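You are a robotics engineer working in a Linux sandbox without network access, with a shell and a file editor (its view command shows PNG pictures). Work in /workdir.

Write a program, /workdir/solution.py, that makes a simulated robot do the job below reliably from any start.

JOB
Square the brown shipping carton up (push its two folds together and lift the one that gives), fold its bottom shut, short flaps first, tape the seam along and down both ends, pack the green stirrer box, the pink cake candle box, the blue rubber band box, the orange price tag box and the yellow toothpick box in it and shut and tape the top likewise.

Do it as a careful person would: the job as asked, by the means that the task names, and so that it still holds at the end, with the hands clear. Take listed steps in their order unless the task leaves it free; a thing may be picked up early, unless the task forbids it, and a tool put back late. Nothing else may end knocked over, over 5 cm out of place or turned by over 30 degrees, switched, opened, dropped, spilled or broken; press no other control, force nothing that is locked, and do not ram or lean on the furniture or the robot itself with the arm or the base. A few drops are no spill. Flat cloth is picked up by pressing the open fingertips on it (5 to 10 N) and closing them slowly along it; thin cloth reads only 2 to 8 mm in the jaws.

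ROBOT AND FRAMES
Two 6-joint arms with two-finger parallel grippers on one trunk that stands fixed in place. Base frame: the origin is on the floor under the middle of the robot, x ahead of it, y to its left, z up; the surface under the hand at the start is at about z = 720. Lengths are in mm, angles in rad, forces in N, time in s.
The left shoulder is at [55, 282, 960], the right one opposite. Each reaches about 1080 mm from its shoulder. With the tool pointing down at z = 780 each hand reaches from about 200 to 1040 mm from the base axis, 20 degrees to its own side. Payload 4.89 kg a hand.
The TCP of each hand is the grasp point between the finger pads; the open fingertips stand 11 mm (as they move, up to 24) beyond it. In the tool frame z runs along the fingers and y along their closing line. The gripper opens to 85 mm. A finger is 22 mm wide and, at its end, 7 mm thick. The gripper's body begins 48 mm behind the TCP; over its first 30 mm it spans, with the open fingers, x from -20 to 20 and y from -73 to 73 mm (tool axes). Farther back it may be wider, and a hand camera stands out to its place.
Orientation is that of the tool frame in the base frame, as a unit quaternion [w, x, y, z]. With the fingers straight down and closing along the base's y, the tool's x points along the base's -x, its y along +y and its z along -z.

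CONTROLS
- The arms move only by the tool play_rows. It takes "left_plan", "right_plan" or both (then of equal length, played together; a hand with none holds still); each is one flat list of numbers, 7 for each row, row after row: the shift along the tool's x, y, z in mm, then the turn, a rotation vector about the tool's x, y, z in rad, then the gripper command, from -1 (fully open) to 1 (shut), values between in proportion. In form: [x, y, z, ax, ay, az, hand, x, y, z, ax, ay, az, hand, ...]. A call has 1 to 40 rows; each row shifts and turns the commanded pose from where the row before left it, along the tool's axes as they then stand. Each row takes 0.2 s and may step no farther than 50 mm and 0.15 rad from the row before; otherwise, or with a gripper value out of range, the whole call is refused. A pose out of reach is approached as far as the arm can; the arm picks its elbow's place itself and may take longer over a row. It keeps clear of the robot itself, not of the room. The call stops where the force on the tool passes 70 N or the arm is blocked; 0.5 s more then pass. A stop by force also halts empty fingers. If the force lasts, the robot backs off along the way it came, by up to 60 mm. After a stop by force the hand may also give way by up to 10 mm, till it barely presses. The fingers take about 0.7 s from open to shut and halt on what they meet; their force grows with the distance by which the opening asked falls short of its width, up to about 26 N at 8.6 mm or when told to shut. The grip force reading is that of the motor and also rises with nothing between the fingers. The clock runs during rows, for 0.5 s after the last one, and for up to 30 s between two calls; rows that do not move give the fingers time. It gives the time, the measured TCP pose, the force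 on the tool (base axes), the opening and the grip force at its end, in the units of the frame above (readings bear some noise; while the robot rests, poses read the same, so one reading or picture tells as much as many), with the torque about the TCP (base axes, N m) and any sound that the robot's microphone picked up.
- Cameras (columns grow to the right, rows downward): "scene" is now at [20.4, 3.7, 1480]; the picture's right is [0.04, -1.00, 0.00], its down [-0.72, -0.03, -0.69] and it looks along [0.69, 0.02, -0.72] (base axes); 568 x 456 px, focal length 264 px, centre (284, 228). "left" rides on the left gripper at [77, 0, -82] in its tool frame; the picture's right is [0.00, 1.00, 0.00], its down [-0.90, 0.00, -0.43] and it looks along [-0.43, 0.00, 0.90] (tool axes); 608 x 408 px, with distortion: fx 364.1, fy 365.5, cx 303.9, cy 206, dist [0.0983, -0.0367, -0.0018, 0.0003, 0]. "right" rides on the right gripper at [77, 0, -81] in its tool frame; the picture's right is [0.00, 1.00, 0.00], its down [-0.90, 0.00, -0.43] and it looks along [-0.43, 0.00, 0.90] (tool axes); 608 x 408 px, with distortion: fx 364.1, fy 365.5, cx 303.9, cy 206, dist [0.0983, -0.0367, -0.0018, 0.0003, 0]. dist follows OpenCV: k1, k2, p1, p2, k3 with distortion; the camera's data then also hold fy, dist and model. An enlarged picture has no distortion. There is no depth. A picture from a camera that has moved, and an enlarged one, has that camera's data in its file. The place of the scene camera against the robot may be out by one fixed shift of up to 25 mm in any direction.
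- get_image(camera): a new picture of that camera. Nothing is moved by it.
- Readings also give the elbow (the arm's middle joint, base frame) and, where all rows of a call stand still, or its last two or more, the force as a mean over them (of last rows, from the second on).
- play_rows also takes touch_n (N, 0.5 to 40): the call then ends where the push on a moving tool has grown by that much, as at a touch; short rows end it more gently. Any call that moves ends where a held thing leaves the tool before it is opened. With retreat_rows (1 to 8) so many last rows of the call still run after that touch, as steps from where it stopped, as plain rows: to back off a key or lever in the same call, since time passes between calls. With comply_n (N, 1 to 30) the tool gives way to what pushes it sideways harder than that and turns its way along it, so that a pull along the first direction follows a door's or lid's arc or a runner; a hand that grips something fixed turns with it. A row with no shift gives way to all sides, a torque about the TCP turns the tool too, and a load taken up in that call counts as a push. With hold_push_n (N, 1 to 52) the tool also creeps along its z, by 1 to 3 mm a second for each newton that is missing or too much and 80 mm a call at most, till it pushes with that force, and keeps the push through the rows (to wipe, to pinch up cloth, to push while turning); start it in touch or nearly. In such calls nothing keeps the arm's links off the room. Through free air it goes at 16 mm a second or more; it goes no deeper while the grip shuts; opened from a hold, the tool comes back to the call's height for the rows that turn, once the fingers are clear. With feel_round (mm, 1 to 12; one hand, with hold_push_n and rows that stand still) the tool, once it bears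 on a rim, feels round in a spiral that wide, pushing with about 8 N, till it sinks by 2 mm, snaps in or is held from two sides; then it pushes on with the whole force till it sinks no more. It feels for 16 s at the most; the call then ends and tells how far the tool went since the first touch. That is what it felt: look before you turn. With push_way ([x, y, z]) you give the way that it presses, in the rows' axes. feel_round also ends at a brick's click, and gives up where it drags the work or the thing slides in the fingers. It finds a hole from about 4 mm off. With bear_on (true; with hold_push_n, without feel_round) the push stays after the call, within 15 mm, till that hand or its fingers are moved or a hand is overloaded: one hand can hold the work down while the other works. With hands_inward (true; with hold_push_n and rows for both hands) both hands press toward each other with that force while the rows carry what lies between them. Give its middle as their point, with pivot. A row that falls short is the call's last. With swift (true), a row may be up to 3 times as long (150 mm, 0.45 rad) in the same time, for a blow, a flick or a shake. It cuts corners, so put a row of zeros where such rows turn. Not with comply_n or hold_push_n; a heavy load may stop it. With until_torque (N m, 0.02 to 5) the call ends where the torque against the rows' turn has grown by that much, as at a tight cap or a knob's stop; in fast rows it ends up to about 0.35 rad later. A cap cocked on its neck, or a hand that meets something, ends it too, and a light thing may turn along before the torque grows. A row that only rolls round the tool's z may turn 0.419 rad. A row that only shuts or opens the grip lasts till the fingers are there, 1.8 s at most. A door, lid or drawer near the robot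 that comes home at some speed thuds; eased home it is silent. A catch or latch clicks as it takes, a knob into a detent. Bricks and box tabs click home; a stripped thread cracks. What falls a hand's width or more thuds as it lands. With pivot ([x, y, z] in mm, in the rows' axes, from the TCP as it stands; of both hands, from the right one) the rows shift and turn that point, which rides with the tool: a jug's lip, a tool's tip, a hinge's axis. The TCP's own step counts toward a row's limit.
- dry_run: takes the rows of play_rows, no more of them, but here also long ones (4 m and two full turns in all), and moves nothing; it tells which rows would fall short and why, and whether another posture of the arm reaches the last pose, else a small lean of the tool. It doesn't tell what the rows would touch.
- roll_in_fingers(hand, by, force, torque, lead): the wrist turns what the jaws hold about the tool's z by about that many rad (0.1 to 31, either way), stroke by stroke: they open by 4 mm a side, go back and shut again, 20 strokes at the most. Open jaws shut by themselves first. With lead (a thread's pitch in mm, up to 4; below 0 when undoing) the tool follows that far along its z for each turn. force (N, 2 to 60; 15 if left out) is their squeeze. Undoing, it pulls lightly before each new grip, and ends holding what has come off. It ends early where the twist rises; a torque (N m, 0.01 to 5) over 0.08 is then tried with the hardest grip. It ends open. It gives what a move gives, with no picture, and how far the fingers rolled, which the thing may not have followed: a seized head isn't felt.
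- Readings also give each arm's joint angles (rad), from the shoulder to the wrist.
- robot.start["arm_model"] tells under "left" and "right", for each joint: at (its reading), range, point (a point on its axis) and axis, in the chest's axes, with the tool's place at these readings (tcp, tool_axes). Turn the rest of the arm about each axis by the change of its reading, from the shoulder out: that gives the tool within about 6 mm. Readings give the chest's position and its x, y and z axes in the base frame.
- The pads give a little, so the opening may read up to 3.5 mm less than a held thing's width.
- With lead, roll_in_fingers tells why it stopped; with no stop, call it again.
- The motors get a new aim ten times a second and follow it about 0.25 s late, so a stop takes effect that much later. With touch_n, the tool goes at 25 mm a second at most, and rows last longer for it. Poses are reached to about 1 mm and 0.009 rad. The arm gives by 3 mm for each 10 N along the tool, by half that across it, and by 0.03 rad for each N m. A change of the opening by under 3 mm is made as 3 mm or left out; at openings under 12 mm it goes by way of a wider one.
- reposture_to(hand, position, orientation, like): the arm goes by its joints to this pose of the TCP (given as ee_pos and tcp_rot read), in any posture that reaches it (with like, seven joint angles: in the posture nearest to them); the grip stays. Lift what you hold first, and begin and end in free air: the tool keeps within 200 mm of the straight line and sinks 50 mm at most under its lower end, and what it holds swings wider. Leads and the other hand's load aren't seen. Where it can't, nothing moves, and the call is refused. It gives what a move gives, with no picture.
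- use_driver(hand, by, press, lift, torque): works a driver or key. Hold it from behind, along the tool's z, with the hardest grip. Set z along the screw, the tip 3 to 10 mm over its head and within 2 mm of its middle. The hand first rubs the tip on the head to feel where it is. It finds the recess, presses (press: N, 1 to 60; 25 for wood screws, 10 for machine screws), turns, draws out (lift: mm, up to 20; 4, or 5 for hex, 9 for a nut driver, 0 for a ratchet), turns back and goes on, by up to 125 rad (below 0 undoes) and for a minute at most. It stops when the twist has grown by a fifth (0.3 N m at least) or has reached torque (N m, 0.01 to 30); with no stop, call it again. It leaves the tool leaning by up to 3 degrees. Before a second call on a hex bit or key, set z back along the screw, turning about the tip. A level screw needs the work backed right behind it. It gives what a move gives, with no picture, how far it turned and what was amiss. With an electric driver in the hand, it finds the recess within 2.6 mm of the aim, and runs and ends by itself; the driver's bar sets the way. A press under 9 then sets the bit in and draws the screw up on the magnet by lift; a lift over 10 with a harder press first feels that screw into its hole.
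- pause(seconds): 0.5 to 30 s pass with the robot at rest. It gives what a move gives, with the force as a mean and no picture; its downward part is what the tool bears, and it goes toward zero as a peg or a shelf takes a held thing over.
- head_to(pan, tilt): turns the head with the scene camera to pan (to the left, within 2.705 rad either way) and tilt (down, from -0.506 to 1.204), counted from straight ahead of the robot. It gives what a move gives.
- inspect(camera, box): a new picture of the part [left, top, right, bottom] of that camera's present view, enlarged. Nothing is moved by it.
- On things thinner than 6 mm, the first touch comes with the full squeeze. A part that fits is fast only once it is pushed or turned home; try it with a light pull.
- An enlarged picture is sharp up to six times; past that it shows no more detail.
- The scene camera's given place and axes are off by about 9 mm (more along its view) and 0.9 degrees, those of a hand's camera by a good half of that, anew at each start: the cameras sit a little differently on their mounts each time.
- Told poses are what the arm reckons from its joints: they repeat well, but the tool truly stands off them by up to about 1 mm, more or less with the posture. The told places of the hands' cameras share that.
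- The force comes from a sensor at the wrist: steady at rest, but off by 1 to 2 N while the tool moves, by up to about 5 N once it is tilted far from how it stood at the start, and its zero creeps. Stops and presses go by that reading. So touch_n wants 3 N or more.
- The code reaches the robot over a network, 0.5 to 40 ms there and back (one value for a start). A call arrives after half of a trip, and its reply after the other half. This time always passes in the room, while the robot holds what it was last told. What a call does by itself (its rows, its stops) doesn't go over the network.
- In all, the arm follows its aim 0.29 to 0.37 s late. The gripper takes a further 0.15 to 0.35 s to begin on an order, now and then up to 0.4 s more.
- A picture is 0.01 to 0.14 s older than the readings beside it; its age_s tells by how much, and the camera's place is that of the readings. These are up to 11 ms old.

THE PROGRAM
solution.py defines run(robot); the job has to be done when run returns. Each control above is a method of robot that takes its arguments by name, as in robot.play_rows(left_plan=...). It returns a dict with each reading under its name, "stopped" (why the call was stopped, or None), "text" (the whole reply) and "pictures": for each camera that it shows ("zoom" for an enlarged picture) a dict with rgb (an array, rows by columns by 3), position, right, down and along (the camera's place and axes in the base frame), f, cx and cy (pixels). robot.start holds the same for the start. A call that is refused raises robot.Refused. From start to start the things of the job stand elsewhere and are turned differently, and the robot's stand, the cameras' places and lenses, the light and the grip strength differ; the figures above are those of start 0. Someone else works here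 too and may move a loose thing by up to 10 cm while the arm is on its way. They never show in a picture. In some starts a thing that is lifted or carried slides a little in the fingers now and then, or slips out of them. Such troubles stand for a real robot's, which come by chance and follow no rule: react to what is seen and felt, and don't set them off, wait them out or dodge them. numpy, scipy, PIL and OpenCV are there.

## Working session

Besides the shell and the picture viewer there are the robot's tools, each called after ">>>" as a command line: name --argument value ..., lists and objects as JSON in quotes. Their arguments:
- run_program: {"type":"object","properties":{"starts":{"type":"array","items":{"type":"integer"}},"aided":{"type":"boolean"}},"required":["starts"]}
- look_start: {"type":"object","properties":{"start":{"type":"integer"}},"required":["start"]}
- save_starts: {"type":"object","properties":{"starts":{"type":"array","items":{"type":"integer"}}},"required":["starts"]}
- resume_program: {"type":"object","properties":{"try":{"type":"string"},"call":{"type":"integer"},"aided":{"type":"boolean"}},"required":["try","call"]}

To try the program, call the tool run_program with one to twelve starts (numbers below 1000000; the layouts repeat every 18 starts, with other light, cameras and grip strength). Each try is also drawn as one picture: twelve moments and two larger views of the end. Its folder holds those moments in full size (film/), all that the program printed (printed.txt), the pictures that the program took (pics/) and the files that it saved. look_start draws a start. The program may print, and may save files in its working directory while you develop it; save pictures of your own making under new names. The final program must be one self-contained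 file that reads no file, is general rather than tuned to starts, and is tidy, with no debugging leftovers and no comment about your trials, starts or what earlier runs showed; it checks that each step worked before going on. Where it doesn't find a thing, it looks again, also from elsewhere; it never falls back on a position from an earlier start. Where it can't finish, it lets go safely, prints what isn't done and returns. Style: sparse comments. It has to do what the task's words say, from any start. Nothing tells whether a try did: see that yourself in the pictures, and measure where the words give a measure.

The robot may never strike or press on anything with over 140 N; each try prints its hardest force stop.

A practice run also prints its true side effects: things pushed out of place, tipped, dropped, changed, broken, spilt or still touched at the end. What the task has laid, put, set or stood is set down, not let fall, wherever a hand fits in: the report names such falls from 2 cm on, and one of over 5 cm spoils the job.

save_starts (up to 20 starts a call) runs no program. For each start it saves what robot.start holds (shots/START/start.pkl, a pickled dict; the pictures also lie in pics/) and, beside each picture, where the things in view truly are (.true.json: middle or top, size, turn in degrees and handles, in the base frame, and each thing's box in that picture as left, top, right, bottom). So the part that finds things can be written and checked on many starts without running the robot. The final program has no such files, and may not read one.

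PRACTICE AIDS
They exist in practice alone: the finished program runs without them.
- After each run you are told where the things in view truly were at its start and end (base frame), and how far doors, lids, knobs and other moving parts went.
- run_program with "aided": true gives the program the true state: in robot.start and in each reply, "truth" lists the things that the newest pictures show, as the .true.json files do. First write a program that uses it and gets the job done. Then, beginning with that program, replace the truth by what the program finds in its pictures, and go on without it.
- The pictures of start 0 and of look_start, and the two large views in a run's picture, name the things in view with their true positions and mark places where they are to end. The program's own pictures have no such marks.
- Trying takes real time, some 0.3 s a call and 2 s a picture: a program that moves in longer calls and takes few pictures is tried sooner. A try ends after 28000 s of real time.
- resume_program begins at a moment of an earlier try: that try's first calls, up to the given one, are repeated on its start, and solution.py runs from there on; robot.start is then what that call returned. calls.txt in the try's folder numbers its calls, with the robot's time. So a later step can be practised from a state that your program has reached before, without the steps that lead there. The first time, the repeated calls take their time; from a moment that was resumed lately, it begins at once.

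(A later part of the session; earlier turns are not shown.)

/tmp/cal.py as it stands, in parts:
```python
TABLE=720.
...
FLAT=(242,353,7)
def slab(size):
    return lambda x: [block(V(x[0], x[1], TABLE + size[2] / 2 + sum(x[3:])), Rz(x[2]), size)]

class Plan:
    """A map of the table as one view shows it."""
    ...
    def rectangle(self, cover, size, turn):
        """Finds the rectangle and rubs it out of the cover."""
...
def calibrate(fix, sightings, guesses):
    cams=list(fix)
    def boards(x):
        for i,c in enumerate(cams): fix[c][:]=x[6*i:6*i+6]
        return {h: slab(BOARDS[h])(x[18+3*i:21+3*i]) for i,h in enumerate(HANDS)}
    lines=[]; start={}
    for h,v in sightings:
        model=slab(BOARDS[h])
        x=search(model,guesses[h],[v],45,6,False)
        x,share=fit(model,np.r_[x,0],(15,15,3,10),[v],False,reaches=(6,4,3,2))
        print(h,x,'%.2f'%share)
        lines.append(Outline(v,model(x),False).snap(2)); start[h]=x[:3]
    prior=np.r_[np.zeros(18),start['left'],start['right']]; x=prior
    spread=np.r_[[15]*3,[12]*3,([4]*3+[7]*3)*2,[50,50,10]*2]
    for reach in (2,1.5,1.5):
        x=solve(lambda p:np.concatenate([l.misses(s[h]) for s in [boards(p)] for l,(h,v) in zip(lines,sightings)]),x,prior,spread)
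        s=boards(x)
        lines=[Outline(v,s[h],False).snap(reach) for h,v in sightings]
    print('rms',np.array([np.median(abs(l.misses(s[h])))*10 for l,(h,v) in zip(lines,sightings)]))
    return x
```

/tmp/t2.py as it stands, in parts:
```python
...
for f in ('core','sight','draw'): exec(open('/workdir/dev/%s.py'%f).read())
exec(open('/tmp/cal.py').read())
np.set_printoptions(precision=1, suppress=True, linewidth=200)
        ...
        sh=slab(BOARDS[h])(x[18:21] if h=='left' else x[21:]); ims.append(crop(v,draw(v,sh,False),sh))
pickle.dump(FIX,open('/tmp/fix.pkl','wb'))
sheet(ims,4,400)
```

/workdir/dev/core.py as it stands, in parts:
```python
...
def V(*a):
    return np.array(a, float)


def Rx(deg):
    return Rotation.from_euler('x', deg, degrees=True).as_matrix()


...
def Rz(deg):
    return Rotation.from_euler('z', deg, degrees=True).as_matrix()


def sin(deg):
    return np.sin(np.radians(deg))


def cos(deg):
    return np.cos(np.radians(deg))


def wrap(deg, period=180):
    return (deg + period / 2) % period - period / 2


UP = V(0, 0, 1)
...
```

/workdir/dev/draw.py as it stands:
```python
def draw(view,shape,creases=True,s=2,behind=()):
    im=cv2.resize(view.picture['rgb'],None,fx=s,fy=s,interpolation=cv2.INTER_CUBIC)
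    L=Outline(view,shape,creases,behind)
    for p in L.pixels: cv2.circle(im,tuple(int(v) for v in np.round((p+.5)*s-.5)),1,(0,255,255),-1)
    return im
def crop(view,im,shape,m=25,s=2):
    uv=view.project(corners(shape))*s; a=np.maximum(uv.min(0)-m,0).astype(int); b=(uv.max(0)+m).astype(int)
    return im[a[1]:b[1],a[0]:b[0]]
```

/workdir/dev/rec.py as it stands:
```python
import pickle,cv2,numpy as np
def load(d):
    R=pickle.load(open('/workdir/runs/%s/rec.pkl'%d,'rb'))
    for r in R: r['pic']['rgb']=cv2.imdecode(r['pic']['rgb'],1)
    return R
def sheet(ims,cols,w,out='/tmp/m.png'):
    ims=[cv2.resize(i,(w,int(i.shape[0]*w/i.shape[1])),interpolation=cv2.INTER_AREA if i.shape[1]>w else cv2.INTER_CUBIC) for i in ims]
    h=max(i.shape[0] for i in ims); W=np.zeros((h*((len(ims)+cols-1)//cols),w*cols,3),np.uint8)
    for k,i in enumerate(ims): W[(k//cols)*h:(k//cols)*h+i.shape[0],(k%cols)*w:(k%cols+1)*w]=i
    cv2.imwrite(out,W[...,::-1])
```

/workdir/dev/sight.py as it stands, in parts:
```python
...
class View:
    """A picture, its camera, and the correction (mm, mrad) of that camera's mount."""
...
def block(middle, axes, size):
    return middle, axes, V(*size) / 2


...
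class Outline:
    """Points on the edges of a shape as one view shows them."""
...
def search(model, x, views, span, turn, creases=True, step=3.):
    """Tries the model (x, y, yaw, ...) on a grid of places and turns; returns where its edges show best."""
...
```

View /tmp/m.png

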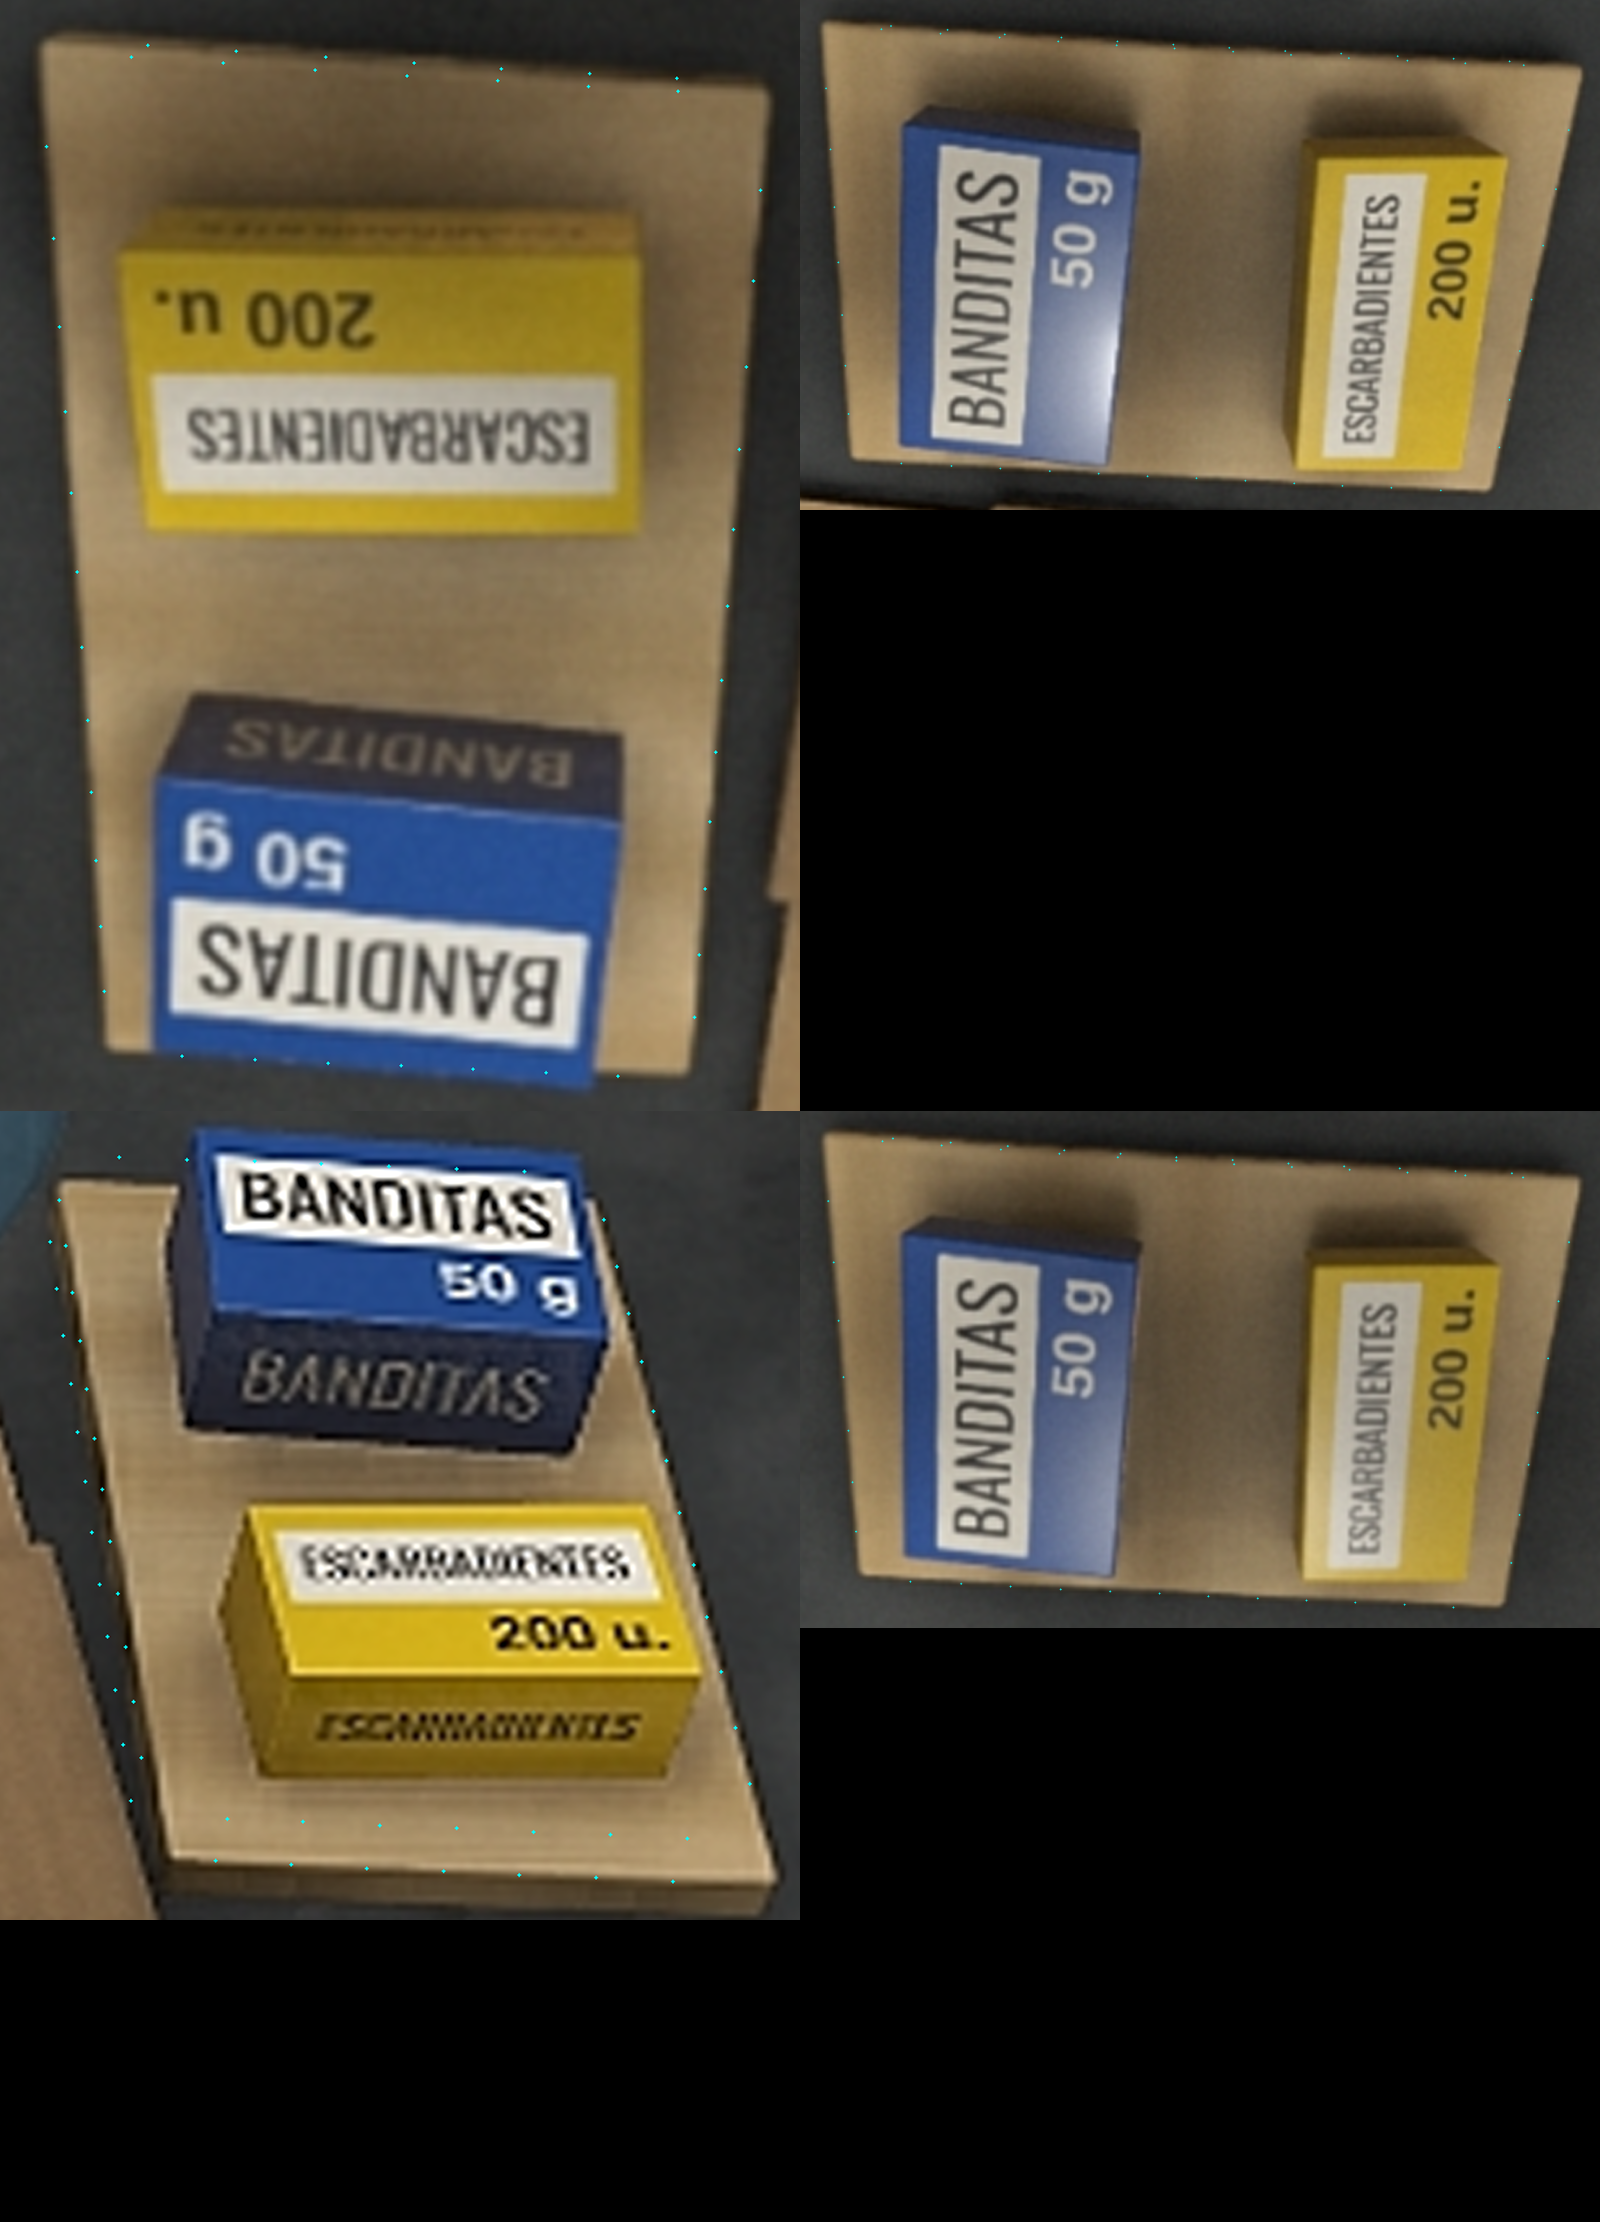

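```bash
cd /workdir; python3 - <<'E'
s=open('/tmp/cal.py').read()
s=s.replace("TABLE + size[2] / 2 + sum(x[3:])), Rz(x[2]), size)]","TABLE + size[2] + sum(x[3:])), Rz(x[2]), (*size[:2],0))]")
open('/tmp/cal.py','w').write(s)
E
python3 /tmp/t2.py
```

```text
flat 0.8705798 [732. -56.  -6.]
left 0.76021737 [748. 228.   0.]
right 0.7069358 [ 708. -300.   -3.]
left [745.  228.   -0.1   1.2] 1.00
right [ 708.4 -298.9   -2.7    0.1] 1.00
left [756.  226.9   0.5   1.4] 1.00
left [755.  226.7   0.5   0.8] 0.99
right [ 707.7 -303.2   -3.1   -6.7] 0.93
left [753.5 216.6   0.5   0.7] 0.94
right [ 712.7 -307.8   -3.1   -6.5] 1.00
rms [0.4 1.5 0.6 1.1 1.8 1.1 1.5]
{'scene': array([ 8.7,  7.9,  6.5, 10.7, -3.2, -1.3]), 'left': array([-3.9, -4.2, -1.9,  3.7, -1.2,  3.2]), 'right': array([ 0.4,  6.2, -3.9, -2.8, -0.2, -5. ])} [ 749.3  222.4    0.3  712.8 -303.    -2.8] 5.3210296630859375
{'short goods board': ([713.0, -304.0, 726.0], -93.0), 'long goods board': ([750.0, 222.0, 730.0], -90.0)}
flat 0.83640695 [ 836. -152.   -3.]
left 0.7090008 [824. 136.  -3.]
right 0.7109708 [ 772. -384.   -3.]
left [818.8 133.1  -2.2   5.8] 0.96
right [ 775.3 -384.4   -2.6   -4.5] 1.00
left [835.1 118.8  -1.9  11.4] 0.94
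right [ 794.  -392.8   -3.3   -7.9] 1.00
left [835.1 117.3  -1.8   6.4] 0.93
right [ 791.4 -392.9   -3.1   -7.8] 0.91
left [836.4 118.   -1.8   0.6] 0.60
right [ 782.6 -392.7   -3.    -9.2] 1.00
rms [0.6 1.2 4.1 1.2 1.1 2.7 1.3 1.2]
{'scene': array([10.1, -4.3, 12.5,  4.4,  4.4, -7.2]), 'left': array([ 0.9, -0.9,  5.6,  5.5,  1.8,  3.6]), 'right': array([-3.7,  5.8, -9.6, 17.3, -0.4, -8.1])} [ 834.9  119.1   -1.9  787.1 -397.    -2.5] 5.858888149261475
{'short goods board': ([787.0, -398.0, 726.0], -92.0), 'long goods board': ([834.0, 118.0, 730.0], -92.0)}
flat 0.77202916 [ 772. -172.   -6.]
left 0.65986085 [776. 108.  -3.]
right 0.6534417 [ 708. -412.   -3.]
left [747.2 108.8  -2.5  13. ] 0.94
right [ 698.9 -401.6   -3.5   17.1] 1.00
left [755.2 118.9  -2.4  -3.5] 0.92
right [ 709.5 -396.5   -2.6   -3. ] 1.00
left [752.5 117.8  -2.   -3.5] 0.91
right [ 707.5 -396.7   -2.5   -2.4] 0.90
left [752.6 106.2  -2.2  -4.6] 0.87
right [ 701.7 -393.5   -2.4   -4.5] 1.00
rms [0.5 1.3 1.  1.  1.  1.5 1.4 1.2]
{'scene': array([  9.5,  -7.7,  11.4, -18.3, -12.6,  -1.2]), 'left': array([-5.4,  2.5, -6.9, 14.5, -1.6, -0.6]), 'right': array([-1.5,  1.5, -5.4, 11.5,  1.1, -1.7])} [ 746.7  111.9   -2.1  703.  -398.    -2.3] 5.327630519866943
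{'short goods board': ([703.0, -401.0, 726.0], -92.0), 'long goods board': ([747.0, 112.0, 730.0], -92.0)}
```

```bash
cd /workdir; sed -e 's/slab(BOARDS\[h\])(x\[18+3\*i:21+3\*i\])/slab(V(*BOARDS[h])+np.r_[x[24+2*i:26+2*i],0])(x[18+3*i:21+3*i])/' -e "s/start\['right'\]\]; x=prior/start['right'],0,0,0,0]; x=prior/" -e 's/\[50,50,10\]\*2\]/[50,50,10]*2,[5]*4]/' /tmp/cal.py > /tmp/cal2.py; sed -e 's/cal.py/cal2.py/' -e 's/x\[21:\]/x[21:24]/' -e 's#/tmp/fix.pkl#/tmp/fix2.pkl#' /tmp/t2.py > /tmp/t2b.py; python3 /tmp/t2b.py | grep -v '^left\|^right\|^flat'
```

```text
rms [0.5 1.1 0.6 0.9 1.9 1.2 1.1]
{'scene': array([10.7,  5.8,  6.9,  8.5, -5.2, -1.5]), 'left': array([-4.1, -4.2, -2.1,  3.6, -0.9,  3. ]), 'right': array([-0.2,  7. , -2.4, -0.4,  1.8, -5.5])} [ 749.3  222.4    0.3  712.8 -302.8   -2.8    0.2    0.    -0.4   -0.7] 6.444591522216797
{'short goods board': ([713.0, -304.0, 726.0], -93.0), 'long goods board': ([750.0, 222.0, 730.0], -90.0)}
rms [1.5 1.4 0.9 1.4 0.9 2.1 1.  1.4]
{'scene': array([15.6, -4.3, 10.4,  3.9, -0.7, -7.6]), 'left': array([-1. , -1.1,  3. ,  4.9,  6. ,  4.1]), 'right': array([-3.7,  5.9, -9.2, 17.7, -0.4, -9.2])} [ 835.1  119.2   -1.9  787.2 -397.1   -2.5    2.6    1.3    0.1   -0.4] 6.383049964904785
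{'short goods board': ([787.0, -398.0, 726.0], -92.0), 'long goods board': ([834.0, 118.0, 730.0], -92.0)}
rms [0.5 1.  0.6 0.9 0.6 1.2 1.2 1.4]
{'scene': array([  8. ,  -9.2,  11.4, -20.1, -11.4,  -1.9]), 'left': array([-5. ,  1.7, -6.9, 12.9, -2.2,  0.2]), 'right': array([-1.5,  1.6, -5.2, 11.6,  1.1, -1.7])} [ 746.7  112.    -2.2  703.  -398.    -2.3    0.4   -0.2   -0.    -0.1] 5.7827675342559814
{'short goods board': ([703.0, -401.0, 726.0], -92.0), 'long goods board': ([747.0, 112.0, 730.0], -92.0)}
```

```bash
cd /workdir; cat > /tmp/shapes.py <<'E'
HALF_X, HALF_Y, SKIN, FLAP = 106.75, 71.75, 1.75, 70.
SHORT_HINGE, LONG_HINGE = 47., 51.
OPEN_END, SHUT_END = LONG_HINGE + FLAP, LONG_HINGE + SKIN
def carton(middle, flaps_up):
    """Figures: x, y, yaw, shear and, with open flaps, the inward angles of the left and the right one."""
    def shape(x):
        o, R = V(x[0], x[1], TABLE + middle), Rz(x[2]) @ np.array([[1, -sin(x[3]), 0], [0, cos(x[3]), 0], [0, 0, 1]])
        low, high = -middle + (4 if middle > SHUT_END else 1.5), SHORT_HINGE + 2 if flaps_up else SHUT_END
        blocks = [block(o + UP * (low + high) / 2, R, (2 * (HALF_X + SKIN), 2 * (HALF_Y + SKIN), high - low))]
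        for s, angle in zip((1, -1), x[4:]):
            F = R @ Rx(s * angle)
            blocks += [block(o + R @ V(0, s * HALF_Y, LONG_HINGE) + F[:, 2] * FLAP / 2, F, (LW, 2 * SKIN, FLAP)),
                       block(o + R @ V(s * HALF_X, 0, SHORT_HINGE + FLAP / 2), R, (2 * SKIN, SW, FLAP))]
        return blocks
    return shape
LW,SW=208,134
def tbox(T):
    T={t['name'].replace('brown shipping ',''):t for t in T}; out={}
    if 'carton inside' in T: t=T['carton inside']; out['in']=(t['top'][:2],wrap(t['yaw']))
    if 'carton' in T and 'carton back wall' in T: out['w']=((V(*T['carton']['centre'][:2])+T['carton back wall']['centre'][:2])/2,wrap(T['carton']['yaw']))
    for k,t in T.items():
        if 'now' in t and abs(t['now'])>2 and abs(abs(t['now'])-90)>0: out[''.join(w[0] for w in k.split()[1:])]=t['now']
    return out
E
cat > /tmp/t4.py <<'E'
import sys,time; sys.path.insert(0,'/workdir/dev')
from rec import *
for f in ('core','sight','draw'): exec(open('/workdir/dev/%s.py'%f).read())
exec(open('/tmp/cal.py').read()); exec(open('/tmp/shapes.py').read())
np.set_printoptions(precision=1, suppress=True, linewidth=200)
ims=[]
for d,x0 in (('027_start0',(691,-51)),('027_start4',(735,-118)),('027_start15',(688,-118))):
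    A=load(d); F=pickle.load(open('/tmp/fix.pkl','rb'))[d]
    for i in range(8,12):
        if A[i]['tag']!='carton': continue
        v=View(A[i]['pic'],F['scene']); t=[t for t in A[i]['truth'] if t['name'].endswith('carton')]
        P=Plan(v,730); s,x=P.rectangle(P.cover('wood'),FLAT,45)
        m=slab((242,353.5,11.5)); x,sh=fit(m,x,(5,5,3),[v],False,reaches=(6,4,3,2))
        if t: t=t[0]; print(i,'flat %.2f'%s,x,'%.2f'%sh,x-np.r_[V(*t['centre'][:2])+Rz(t['yaw']+90)[:2,1]*-70,t['yaw']+90])
        if i==9: ims.append(crop(v,draw(v,m(x)),m(x)))
    for i,mid,ang in ((23,OPEN_END,(0,0)),(42,OPEN_END,()),(45,SHUT_END,(0,0)),(48,SHUT_END,(-47,-47)),(59,SHUT_END,(-47,-47)),(62,SHUT_END,(-8,-8))):
        t0=time.time(); v=View(A[i]['pic'],F['scene']); m=carton(mid,bool(ang))
        x=search(m,(*x0,0,0,*ang),[v],30,9)
        x,sh=fit(m,x,(5,5,3,4,8,8)[:len(x)],[v])
        print(i,x,'%.2f'%sh,tbox(A[i]['truth']),'%.1f'%(time.time()-t0))
        if d=='027_start15': ims.append(crop(v,draw(v,m(x),s=3),m(x),s=3))
sheet(ims[2:],4,420)
E
python3 /tmp/t4.py
```

```text
8 flat 0.87 [729.8 -59.6  -3.5] 0.36 [-1.9 -0.   2.5]
9 flat 0.62 [644.3 -63.3   2.6] 0.54 [ 0.6 -0.4 -0.4]
10 flat 0.65 [638.6 -63.9   1.8] 0.41 [ 0.4 -0.9  0.8]
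11 flat 0.64 [638.6 -64.2   1.8] 0.42 [ 0.4 -1.2  0.8]
23 [692.4 -51.3   0.1   1.1   0.3  -0.7] 0.70 {'in': ([691.0, -51.0], 0.0), 'w': (array([691.5, -51. ]), 0.0)} 1.3
42 [693.5 -51.7  -0.9   1.6] 0.73 {'in': ([697.0, -52.0], -1.0), 'w': (array([694. , -51.5]), -1.0), 'bw': 92.8, 'bbf': 90.2, 'fbf': 90.3, 'rw': 87.2} 0.5
45 [693.  -51.7  -2.2   2.7   1.    0.1] 0.68 {'in': ([688.0, -51.0], -2.0), 'w': (array([691. , -51.5]), -2.0), 'bw': 92.7, 'lw': 87.3} 0.7
48 [693.1 -51.2  -2.    2.3 -48.5 -48.5] 0.65 {'in': ([688.0, -51.0], -2.0), 'w': (array([691.5, -51. ]), -2.0), 'ftf': -48.1, 'btf': -47.3, 'bw': 92.7, 'lw': 87.3, 'rw': 87.3, 'fbf': 90.2, 'bbf': 90.1} 0.7
59 [685.7 -49.3  -3.1   2.  -48.2 -48.3] 0.69 {'in': ([680.0, -49.0], -3.0), 'w': (array([683., -49.]), -3.0), 'ftf': -47.9, 'btf': -47.1, 'bw': 92.7} 0.8
62 [685.8 -49.5  -3.    2.2 -10.7  -8.7] 0.67 {'in': ([680.0, -49.0], -3.0), 'w': (array([683., -49.]), -3.0), 'btf': -10.5, 'ftf': -10.3, 'bw': 92.7, 'lw': 87.3, 'rw': 87.3} 0.7
9 flat 0.83 [ 846.4 -169.5   -3.8] 0.64 [ 1.  -0.6 -0.8]
10 flat 0.68 [ 715.  -162.2   -1.9] 0.57 [ 2.2 -1.2 -0.9]
11 flat 0.68 [ 715.  -162.3   -1.9] 0.57 [ 2.2 -1.3 -0.9]
23 [ 739.5 -117.4    0.2    0.2    0.1   -0.7] 0.68 {'in': ([736.0, -118.0], 0.0), 'w': (array([ 735., -118.]), 0.0), 'bw': 90.5} 0.8
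42 [ 741.8 -115.7   -2.1    0.8] 0.68 {'in': ([744.0, -116.0], -2.0), 'w': (array([ 740.5, -116. ]), -2.0), 'fbf': 90.3, 'bw': 92.8, 'bbf': 90.2} 0.4
45 [ 735.6 -117.2   -2.6    3.1    1.2    0.1] 0.70 {'in': ([730.0, -118.0], -3.0), 'w': (array([ 733., -118.]), -3.0), 'bw': 92.7, 'fbf': 90.2} 0.7
48 [ 735.2 -117.3   -2.9    2.4  -47.5  -46.8] 0.65 {'in': ([729.0, -118.0], -3.0), 'w': (array([ 732.5, -118. ]), -3.0), 'ftf': -47.3, 'btf': -45.6, 'bw': 92.7, 'lw': 87.3, 'rw': 87.3, 'fbf': 90.2, 'bbf': 90.1} 0.8
59 [ 735.2 -119.6   -3.4    2.3  -47.3  -46.5] 0.70 {'in': ([729.0, -120.0], -3.0), 'w': (array([ 732., -120.]), -3.0), 'btf': -45.4, 'ftf': -47.2, 'bw': 92.7} 1.1
62 [ 735.1 -119.5   -3.4    2.5  -10.4  -10.1] 0.70 {'in': ([729.0, -120.0], -3.0), 'w': (array([ 732., -120.]), -3.0), 'btf': -9.6, 'ftf': -10.1, 'bw': 92.7, 'lw': 87.3, 'rw': 87.3} 0.7
9 flat 0.83 [ 752.7 -168.5   -4.1] 0.59 [-2.  -1.9  1.9]
10 flat 0.61 [ 631.7 -165.2   -1.2] 0.46 [ 3.  -1.2 -0.2]
11 flat 0.61 [ 631.7 -165.4   -1.2] 0.47 [ 2.9 -1.4 -0.2]
23 [ 690.9 -118.8    0.5    0.6    0.2    0.2] 0.67 {'in': ([689.0, -118.0], 0.0), 'w': (array([ 689., -118.]), 0.0), 'bw': 90.5, 'rw': 89.5} 0.8
42 [ 691.6 -117.9   -1.1    1.3] 0.59 {'in': ([690.0, -118.0], -1.0), 'w': (array([ 690., -118.]), -1.0), 'bw': 90.5, 'fbf': 89.4, 'bbf': 89.4, 'rbf': 89.6, 'rw': 89.5, 'lbf': 89.6} 0.8
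45 [ 692.5 -118.    -0.3    0.8    0.6    0.6] 0.69 {'in': ([688.0, -119.0], 0.0), 'w': (array([ 688. , -118.5]), 0.0), 'bw': 90.5, 'lw': 89.5} 0.9
48 [ 691.  -115.9   -0.2    0.9  -48.8  -48.1] 0.66 {'in': ([687.0, -117.0], 0.0), 'w': (array([ 688., -117.]), 0.0), 'ftf': -48.2, 'btf': -47.4, 'bw': 90.5, 'lw': 89.5, 'rw': 89.5, 'fbf': 89.3, 'bbf': 89.3} 0.8
59 [ 687.6 -115.2   -0.5    0.2  -48.1  -47.8] 0.70 {'in': ([683.0, -116.0], -1.0), 'w': (array([ 683.5, -116. ]), -1.0), 'ftf': -47.9, 'btf': -47.0, 'bw': 90.5, 'fbf': 89.3} 0.7
62 [ 687.3 -115.3   -0.3    0.   -11.5  -11.5] 0.72 {'in': ([683.0, -117.0], 0.0), 'w': (array([ 683., -116.]), 0.0), 'btf': -11.4, 'ftf': -10.8, 'bw': 90.5, 'lw': 89.5, 'rw': 89.5, 'bbf': 89.3} 0.7
```

View /tmp/m.png

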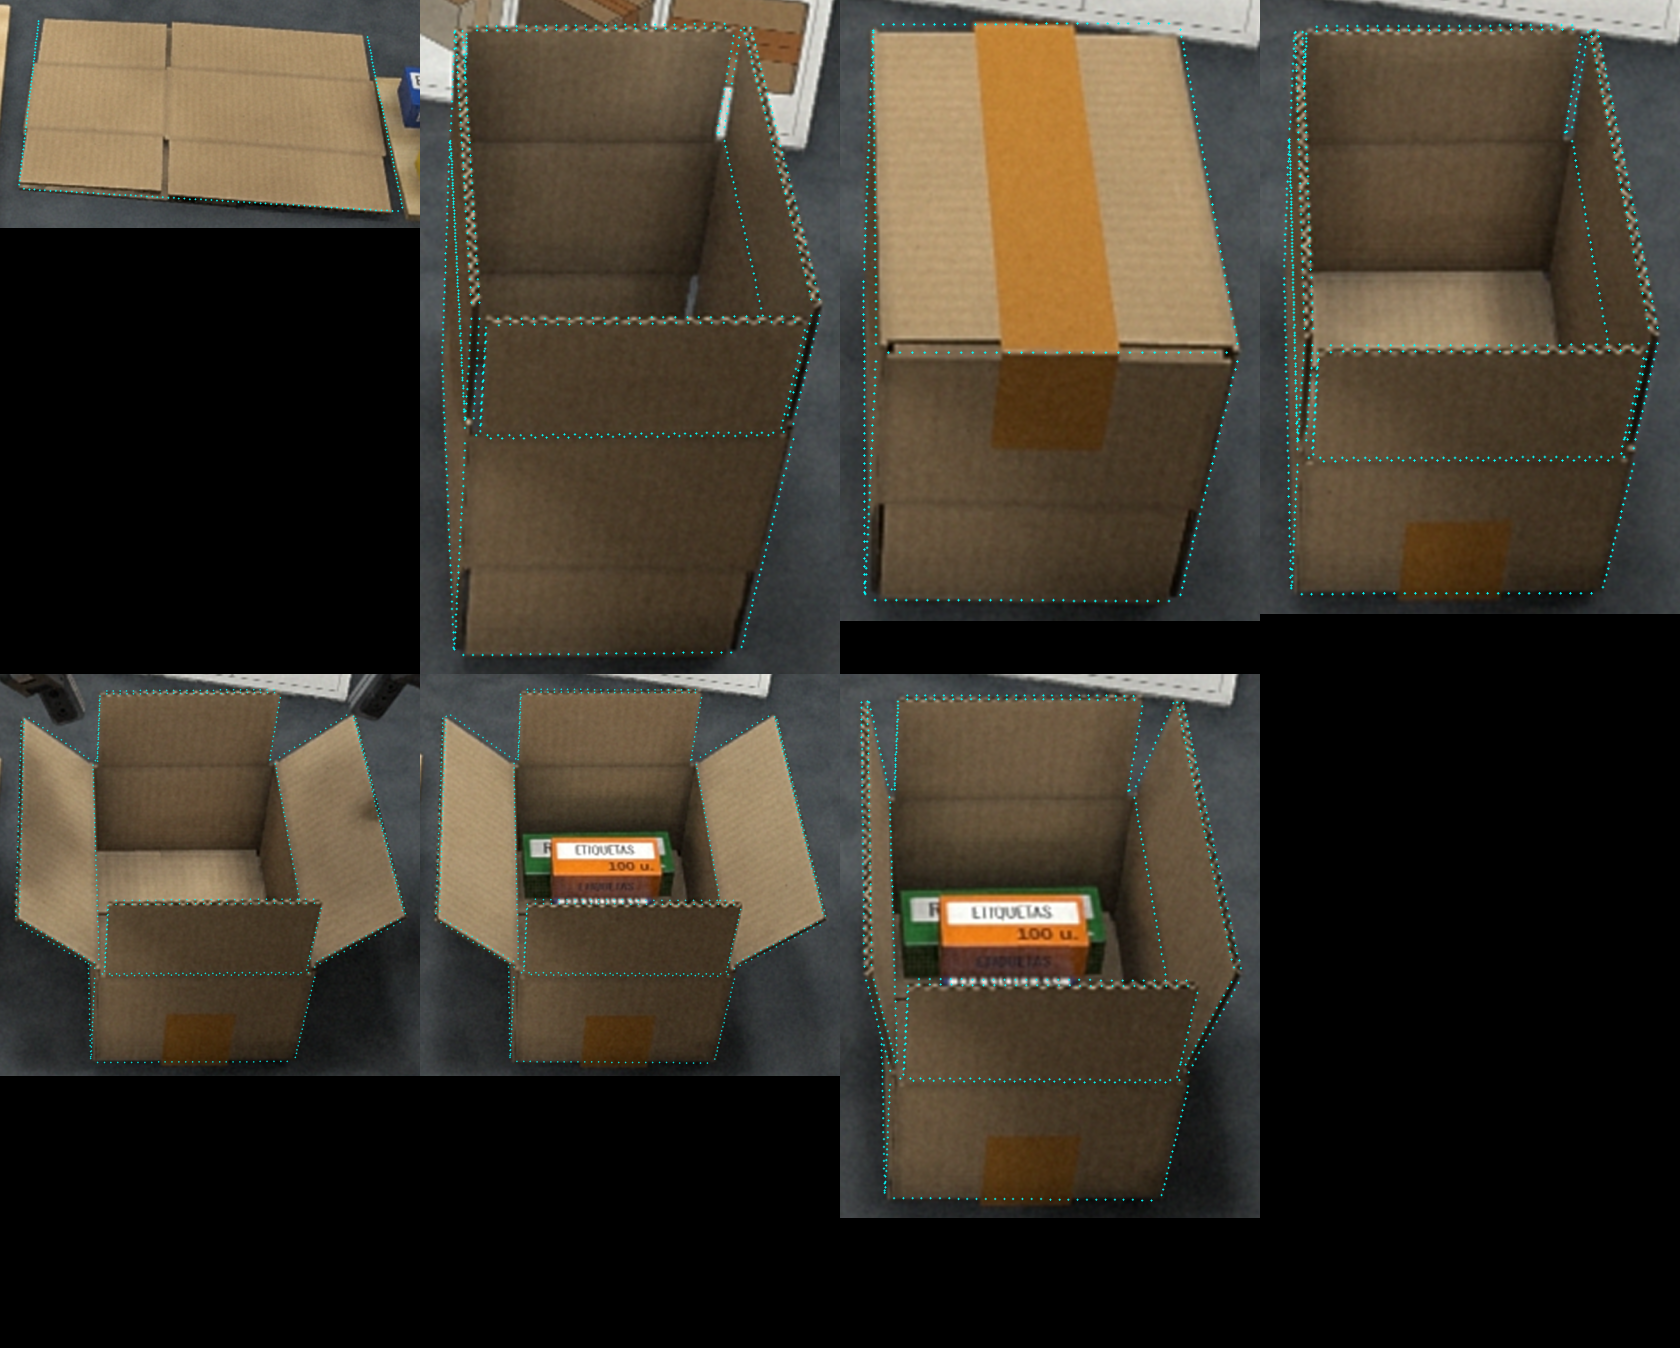

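```bash
cd /workdir; cat >> /tmp/shapes.py <<'E'
def flat_carton(x):
    f=lambda y,z:V(x[0],x[1],TABLE+z)+Rz(x[2])@V(0,y,0); R=Rz(x[2])
    return [block(f(-70,12.5),R,(2*OPEN_END,204,0)),block(f(105,9.7),R@Rx(-2.3),(2*(SHORT_HINGE+FLAP),134,0))]
E
cat > /tmp/t5.py <<'E'
import sys,time; sys.path.insert(0,'/workdir/dev')
from rec import *
for f in ('core','sight','draw'): exec(open('/workdir/dev/%s.py'%f).read())
exec(open('/tmp/cal.py').read()); exec(open('/tmp/shapes.py').read())
np.set_printoptions(precision=1, suppress=True, linewidth=200)
ims=[]
d='027_start0'; A=load(d); F=pickle.load(open('/tmp/fix.pkl','rb'))[d]
def show(v,sh,s=5):
    im=cv2.resize(v.picture['rgb'],None,fx=s,fy=s,interpolation=cv2.INTER_CUBIC)
    for p in Outline(v,sh,True,spacing=6).pixels: cv2.circle(im,tuple(int(q) for q in np.round((p+.5)*s-.5)),2,(0,255,255),-1)
    return crop(v,im,sh,30,s)
for i in (8,7):
    t=[t for t in A[8]['truth'] if t['name'].endswith('carton')][0]; x=np.r_[V(*t['centre'][:2])+Rz(t['yaw']+90)[:2,1]*-70,t['yaw']+90]
    ims.append(show(View(A[i]['pic'],F[A[i]['cam']]),flat_carton(x)))
ims.append(show(View(A[48]['pic'],F['scene']),carton(SHUT_END,True)((691.5,-51,-2,2.7,-47.5,-48))))
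ims.append(show(View(A[41]['pic'],F['scene']),carton(OPEN_END,False)((694,-51.5,-1,2.7))))
sheet(ims,2,850)
for t in A[48]['truth']: print({k:v for k,v in t.items() if k not in('box',)})
E
python3 /tmp/t5.py | cut -c1-220
```

```text
{'name': 'brown shipping carton', 'centre': [691.0, 21.0, 772.0], 'size': [210.0, 101.0, 4.0], 'yaw': -2.0, 'tilt': 90, 'foot_top_z': [722.0, 823.0]}
{'name': 'green stirrer box', 'centre': [625.0, 222.0, 747.0], 'size': [118.0, 45.0, 30.0], 'yaw': -92.0, 'tilt': 0, 'foot_top_z': [732.0, 762.0]}
{'name': 'brown shipping carton inside', 'top': [688.0, -51.0, 728.0], 'size': [198.0, 128.0], 'yaw': -2.0}
{'name': 'pink cake candle box', 'centre': [710.0, 222.0, 745.0], 'size': [100.0, 50.0, 26.0], 'yaw': -86.0, 'tilt': 0, 'foot_top_z': [732.0, 758.0]}
{'name': 'blue rubber band box', 'centre': [755.0, -306.0, 749.0], 'size': [75.0, 52.0, 34.0], 'yaw': -96.0, 'tilt': 0, 'foot_top_z': [732.0, 766.0]}
{'name': 'orange price tag box', 'centre': [792.0, 222.0, 746.0], 'size': [82.0, 40.0, 28.0], 'yaw': -93.0, 'tilt': 0, 'foot_top_z': [732.0, 760.0]}
{'name': 'yellow toothpick box', 'centre': [665.0, -302.0, 747.0], 'size': [75.0, 42.0, 30.0], 'yaw': -90.0, 'tilt': 0, 'foot_top_z': [732.0, 762.0]}
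{'name': 'brown shipping carton front top flap', 'centre': [692.0, 47.0, 847.0], 'handles': [[692.0, 68.0, 865.0]], 'moves': 'turns', 'axis': [1.0, -0.04, 0.0], 'pivot': [691.0, 21.0, 823.0], 'now': -48.1, 'shut_open': [
{'name': 'brown shipping carton back top flap', 'centre': [691.0, -149.0, 847.0], 'handles': [[690.0, -169.0, 866.0]], 'moves': 'turns', 'axis': [-1.0, 0.04, 0.0], 'pivot': [692.0, -123.0, 823.0], 'now': -47.3, 'shut_ope
{'name': 'brown shipping carton left top flap', 'centre': [584.0, -47.0, 855.0], 'handles': [[584.0, -47.0, 882.0]], 'moves': 'turns', 'axis': [-0.01, 1.0, 0.0], 'pivot': [584.0, -47.0, 819.0], 'now': 0.0, 'shut_open': [
{'name': 'brown shipping carton right top flap', 'centre': [798.0, -55.0, 855.0], 'handles': [[798.0, -55.0, 882.0]], 'moves': 'turns', 'axis': [0.01, -1.0, 0.0], 'pivot': [798.0, -55.0, 819.0], 'now': 0.1, 'shut_open': 
{'name': 'brown shipping carton back wall', 'centre': [692.0, -123.0, 772.0], 'moves': 'turns', 'axis': [0.0, 0.0, -1.0], 'pivot': [797.0, -125.0, 772.0], 'now': 92.7, 'shut_open': [90.0, 0.0]}
{'name': 'brown shipping carton left wall', 'centre': [584.0, -47.0, 772.0], 'moves': 'turns', 'axis': [0.0, 0.0, -1.0], 'pivot': [587.0, -117.0, 772.0], 'now': 87.3, 'shut_open': [90.0, 0.0]}
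{'name': 'brown shipping carton right wall', 'centre': [798.0, -55.0, 772.0], 'moves': 'turns', 'axis': [0.0, 0.0, -1.0], 'pivot': [795.0, 15.0, 772.0], 'now': 87.3, 'shut_open': [90.0, 0.0]}
{'name': 'brown shipping carton front bottom flap', 'centre': [689.0, -15.0, 722.0], 'handles': [[654.0, -41.0, 722.0]], 'moves': 'turns', 'axis': [-1.0, 0.04, 0.0], 'pivot': [691.0, 21.0, 722.0], 'now': 90.2, 'shut_open
{'name': 'brown shipping carton back bottom flap', 'centre': [693.0, -87.0, 722.0], 'handles': [[728.0, -61.0, 722.0]], 'moves': 'turns', 'axis': [1.0, -0.04, 0.0], 'pivot': [692.0, -123.0, 722.0], 'now': 90.1, 'shut_ope
```

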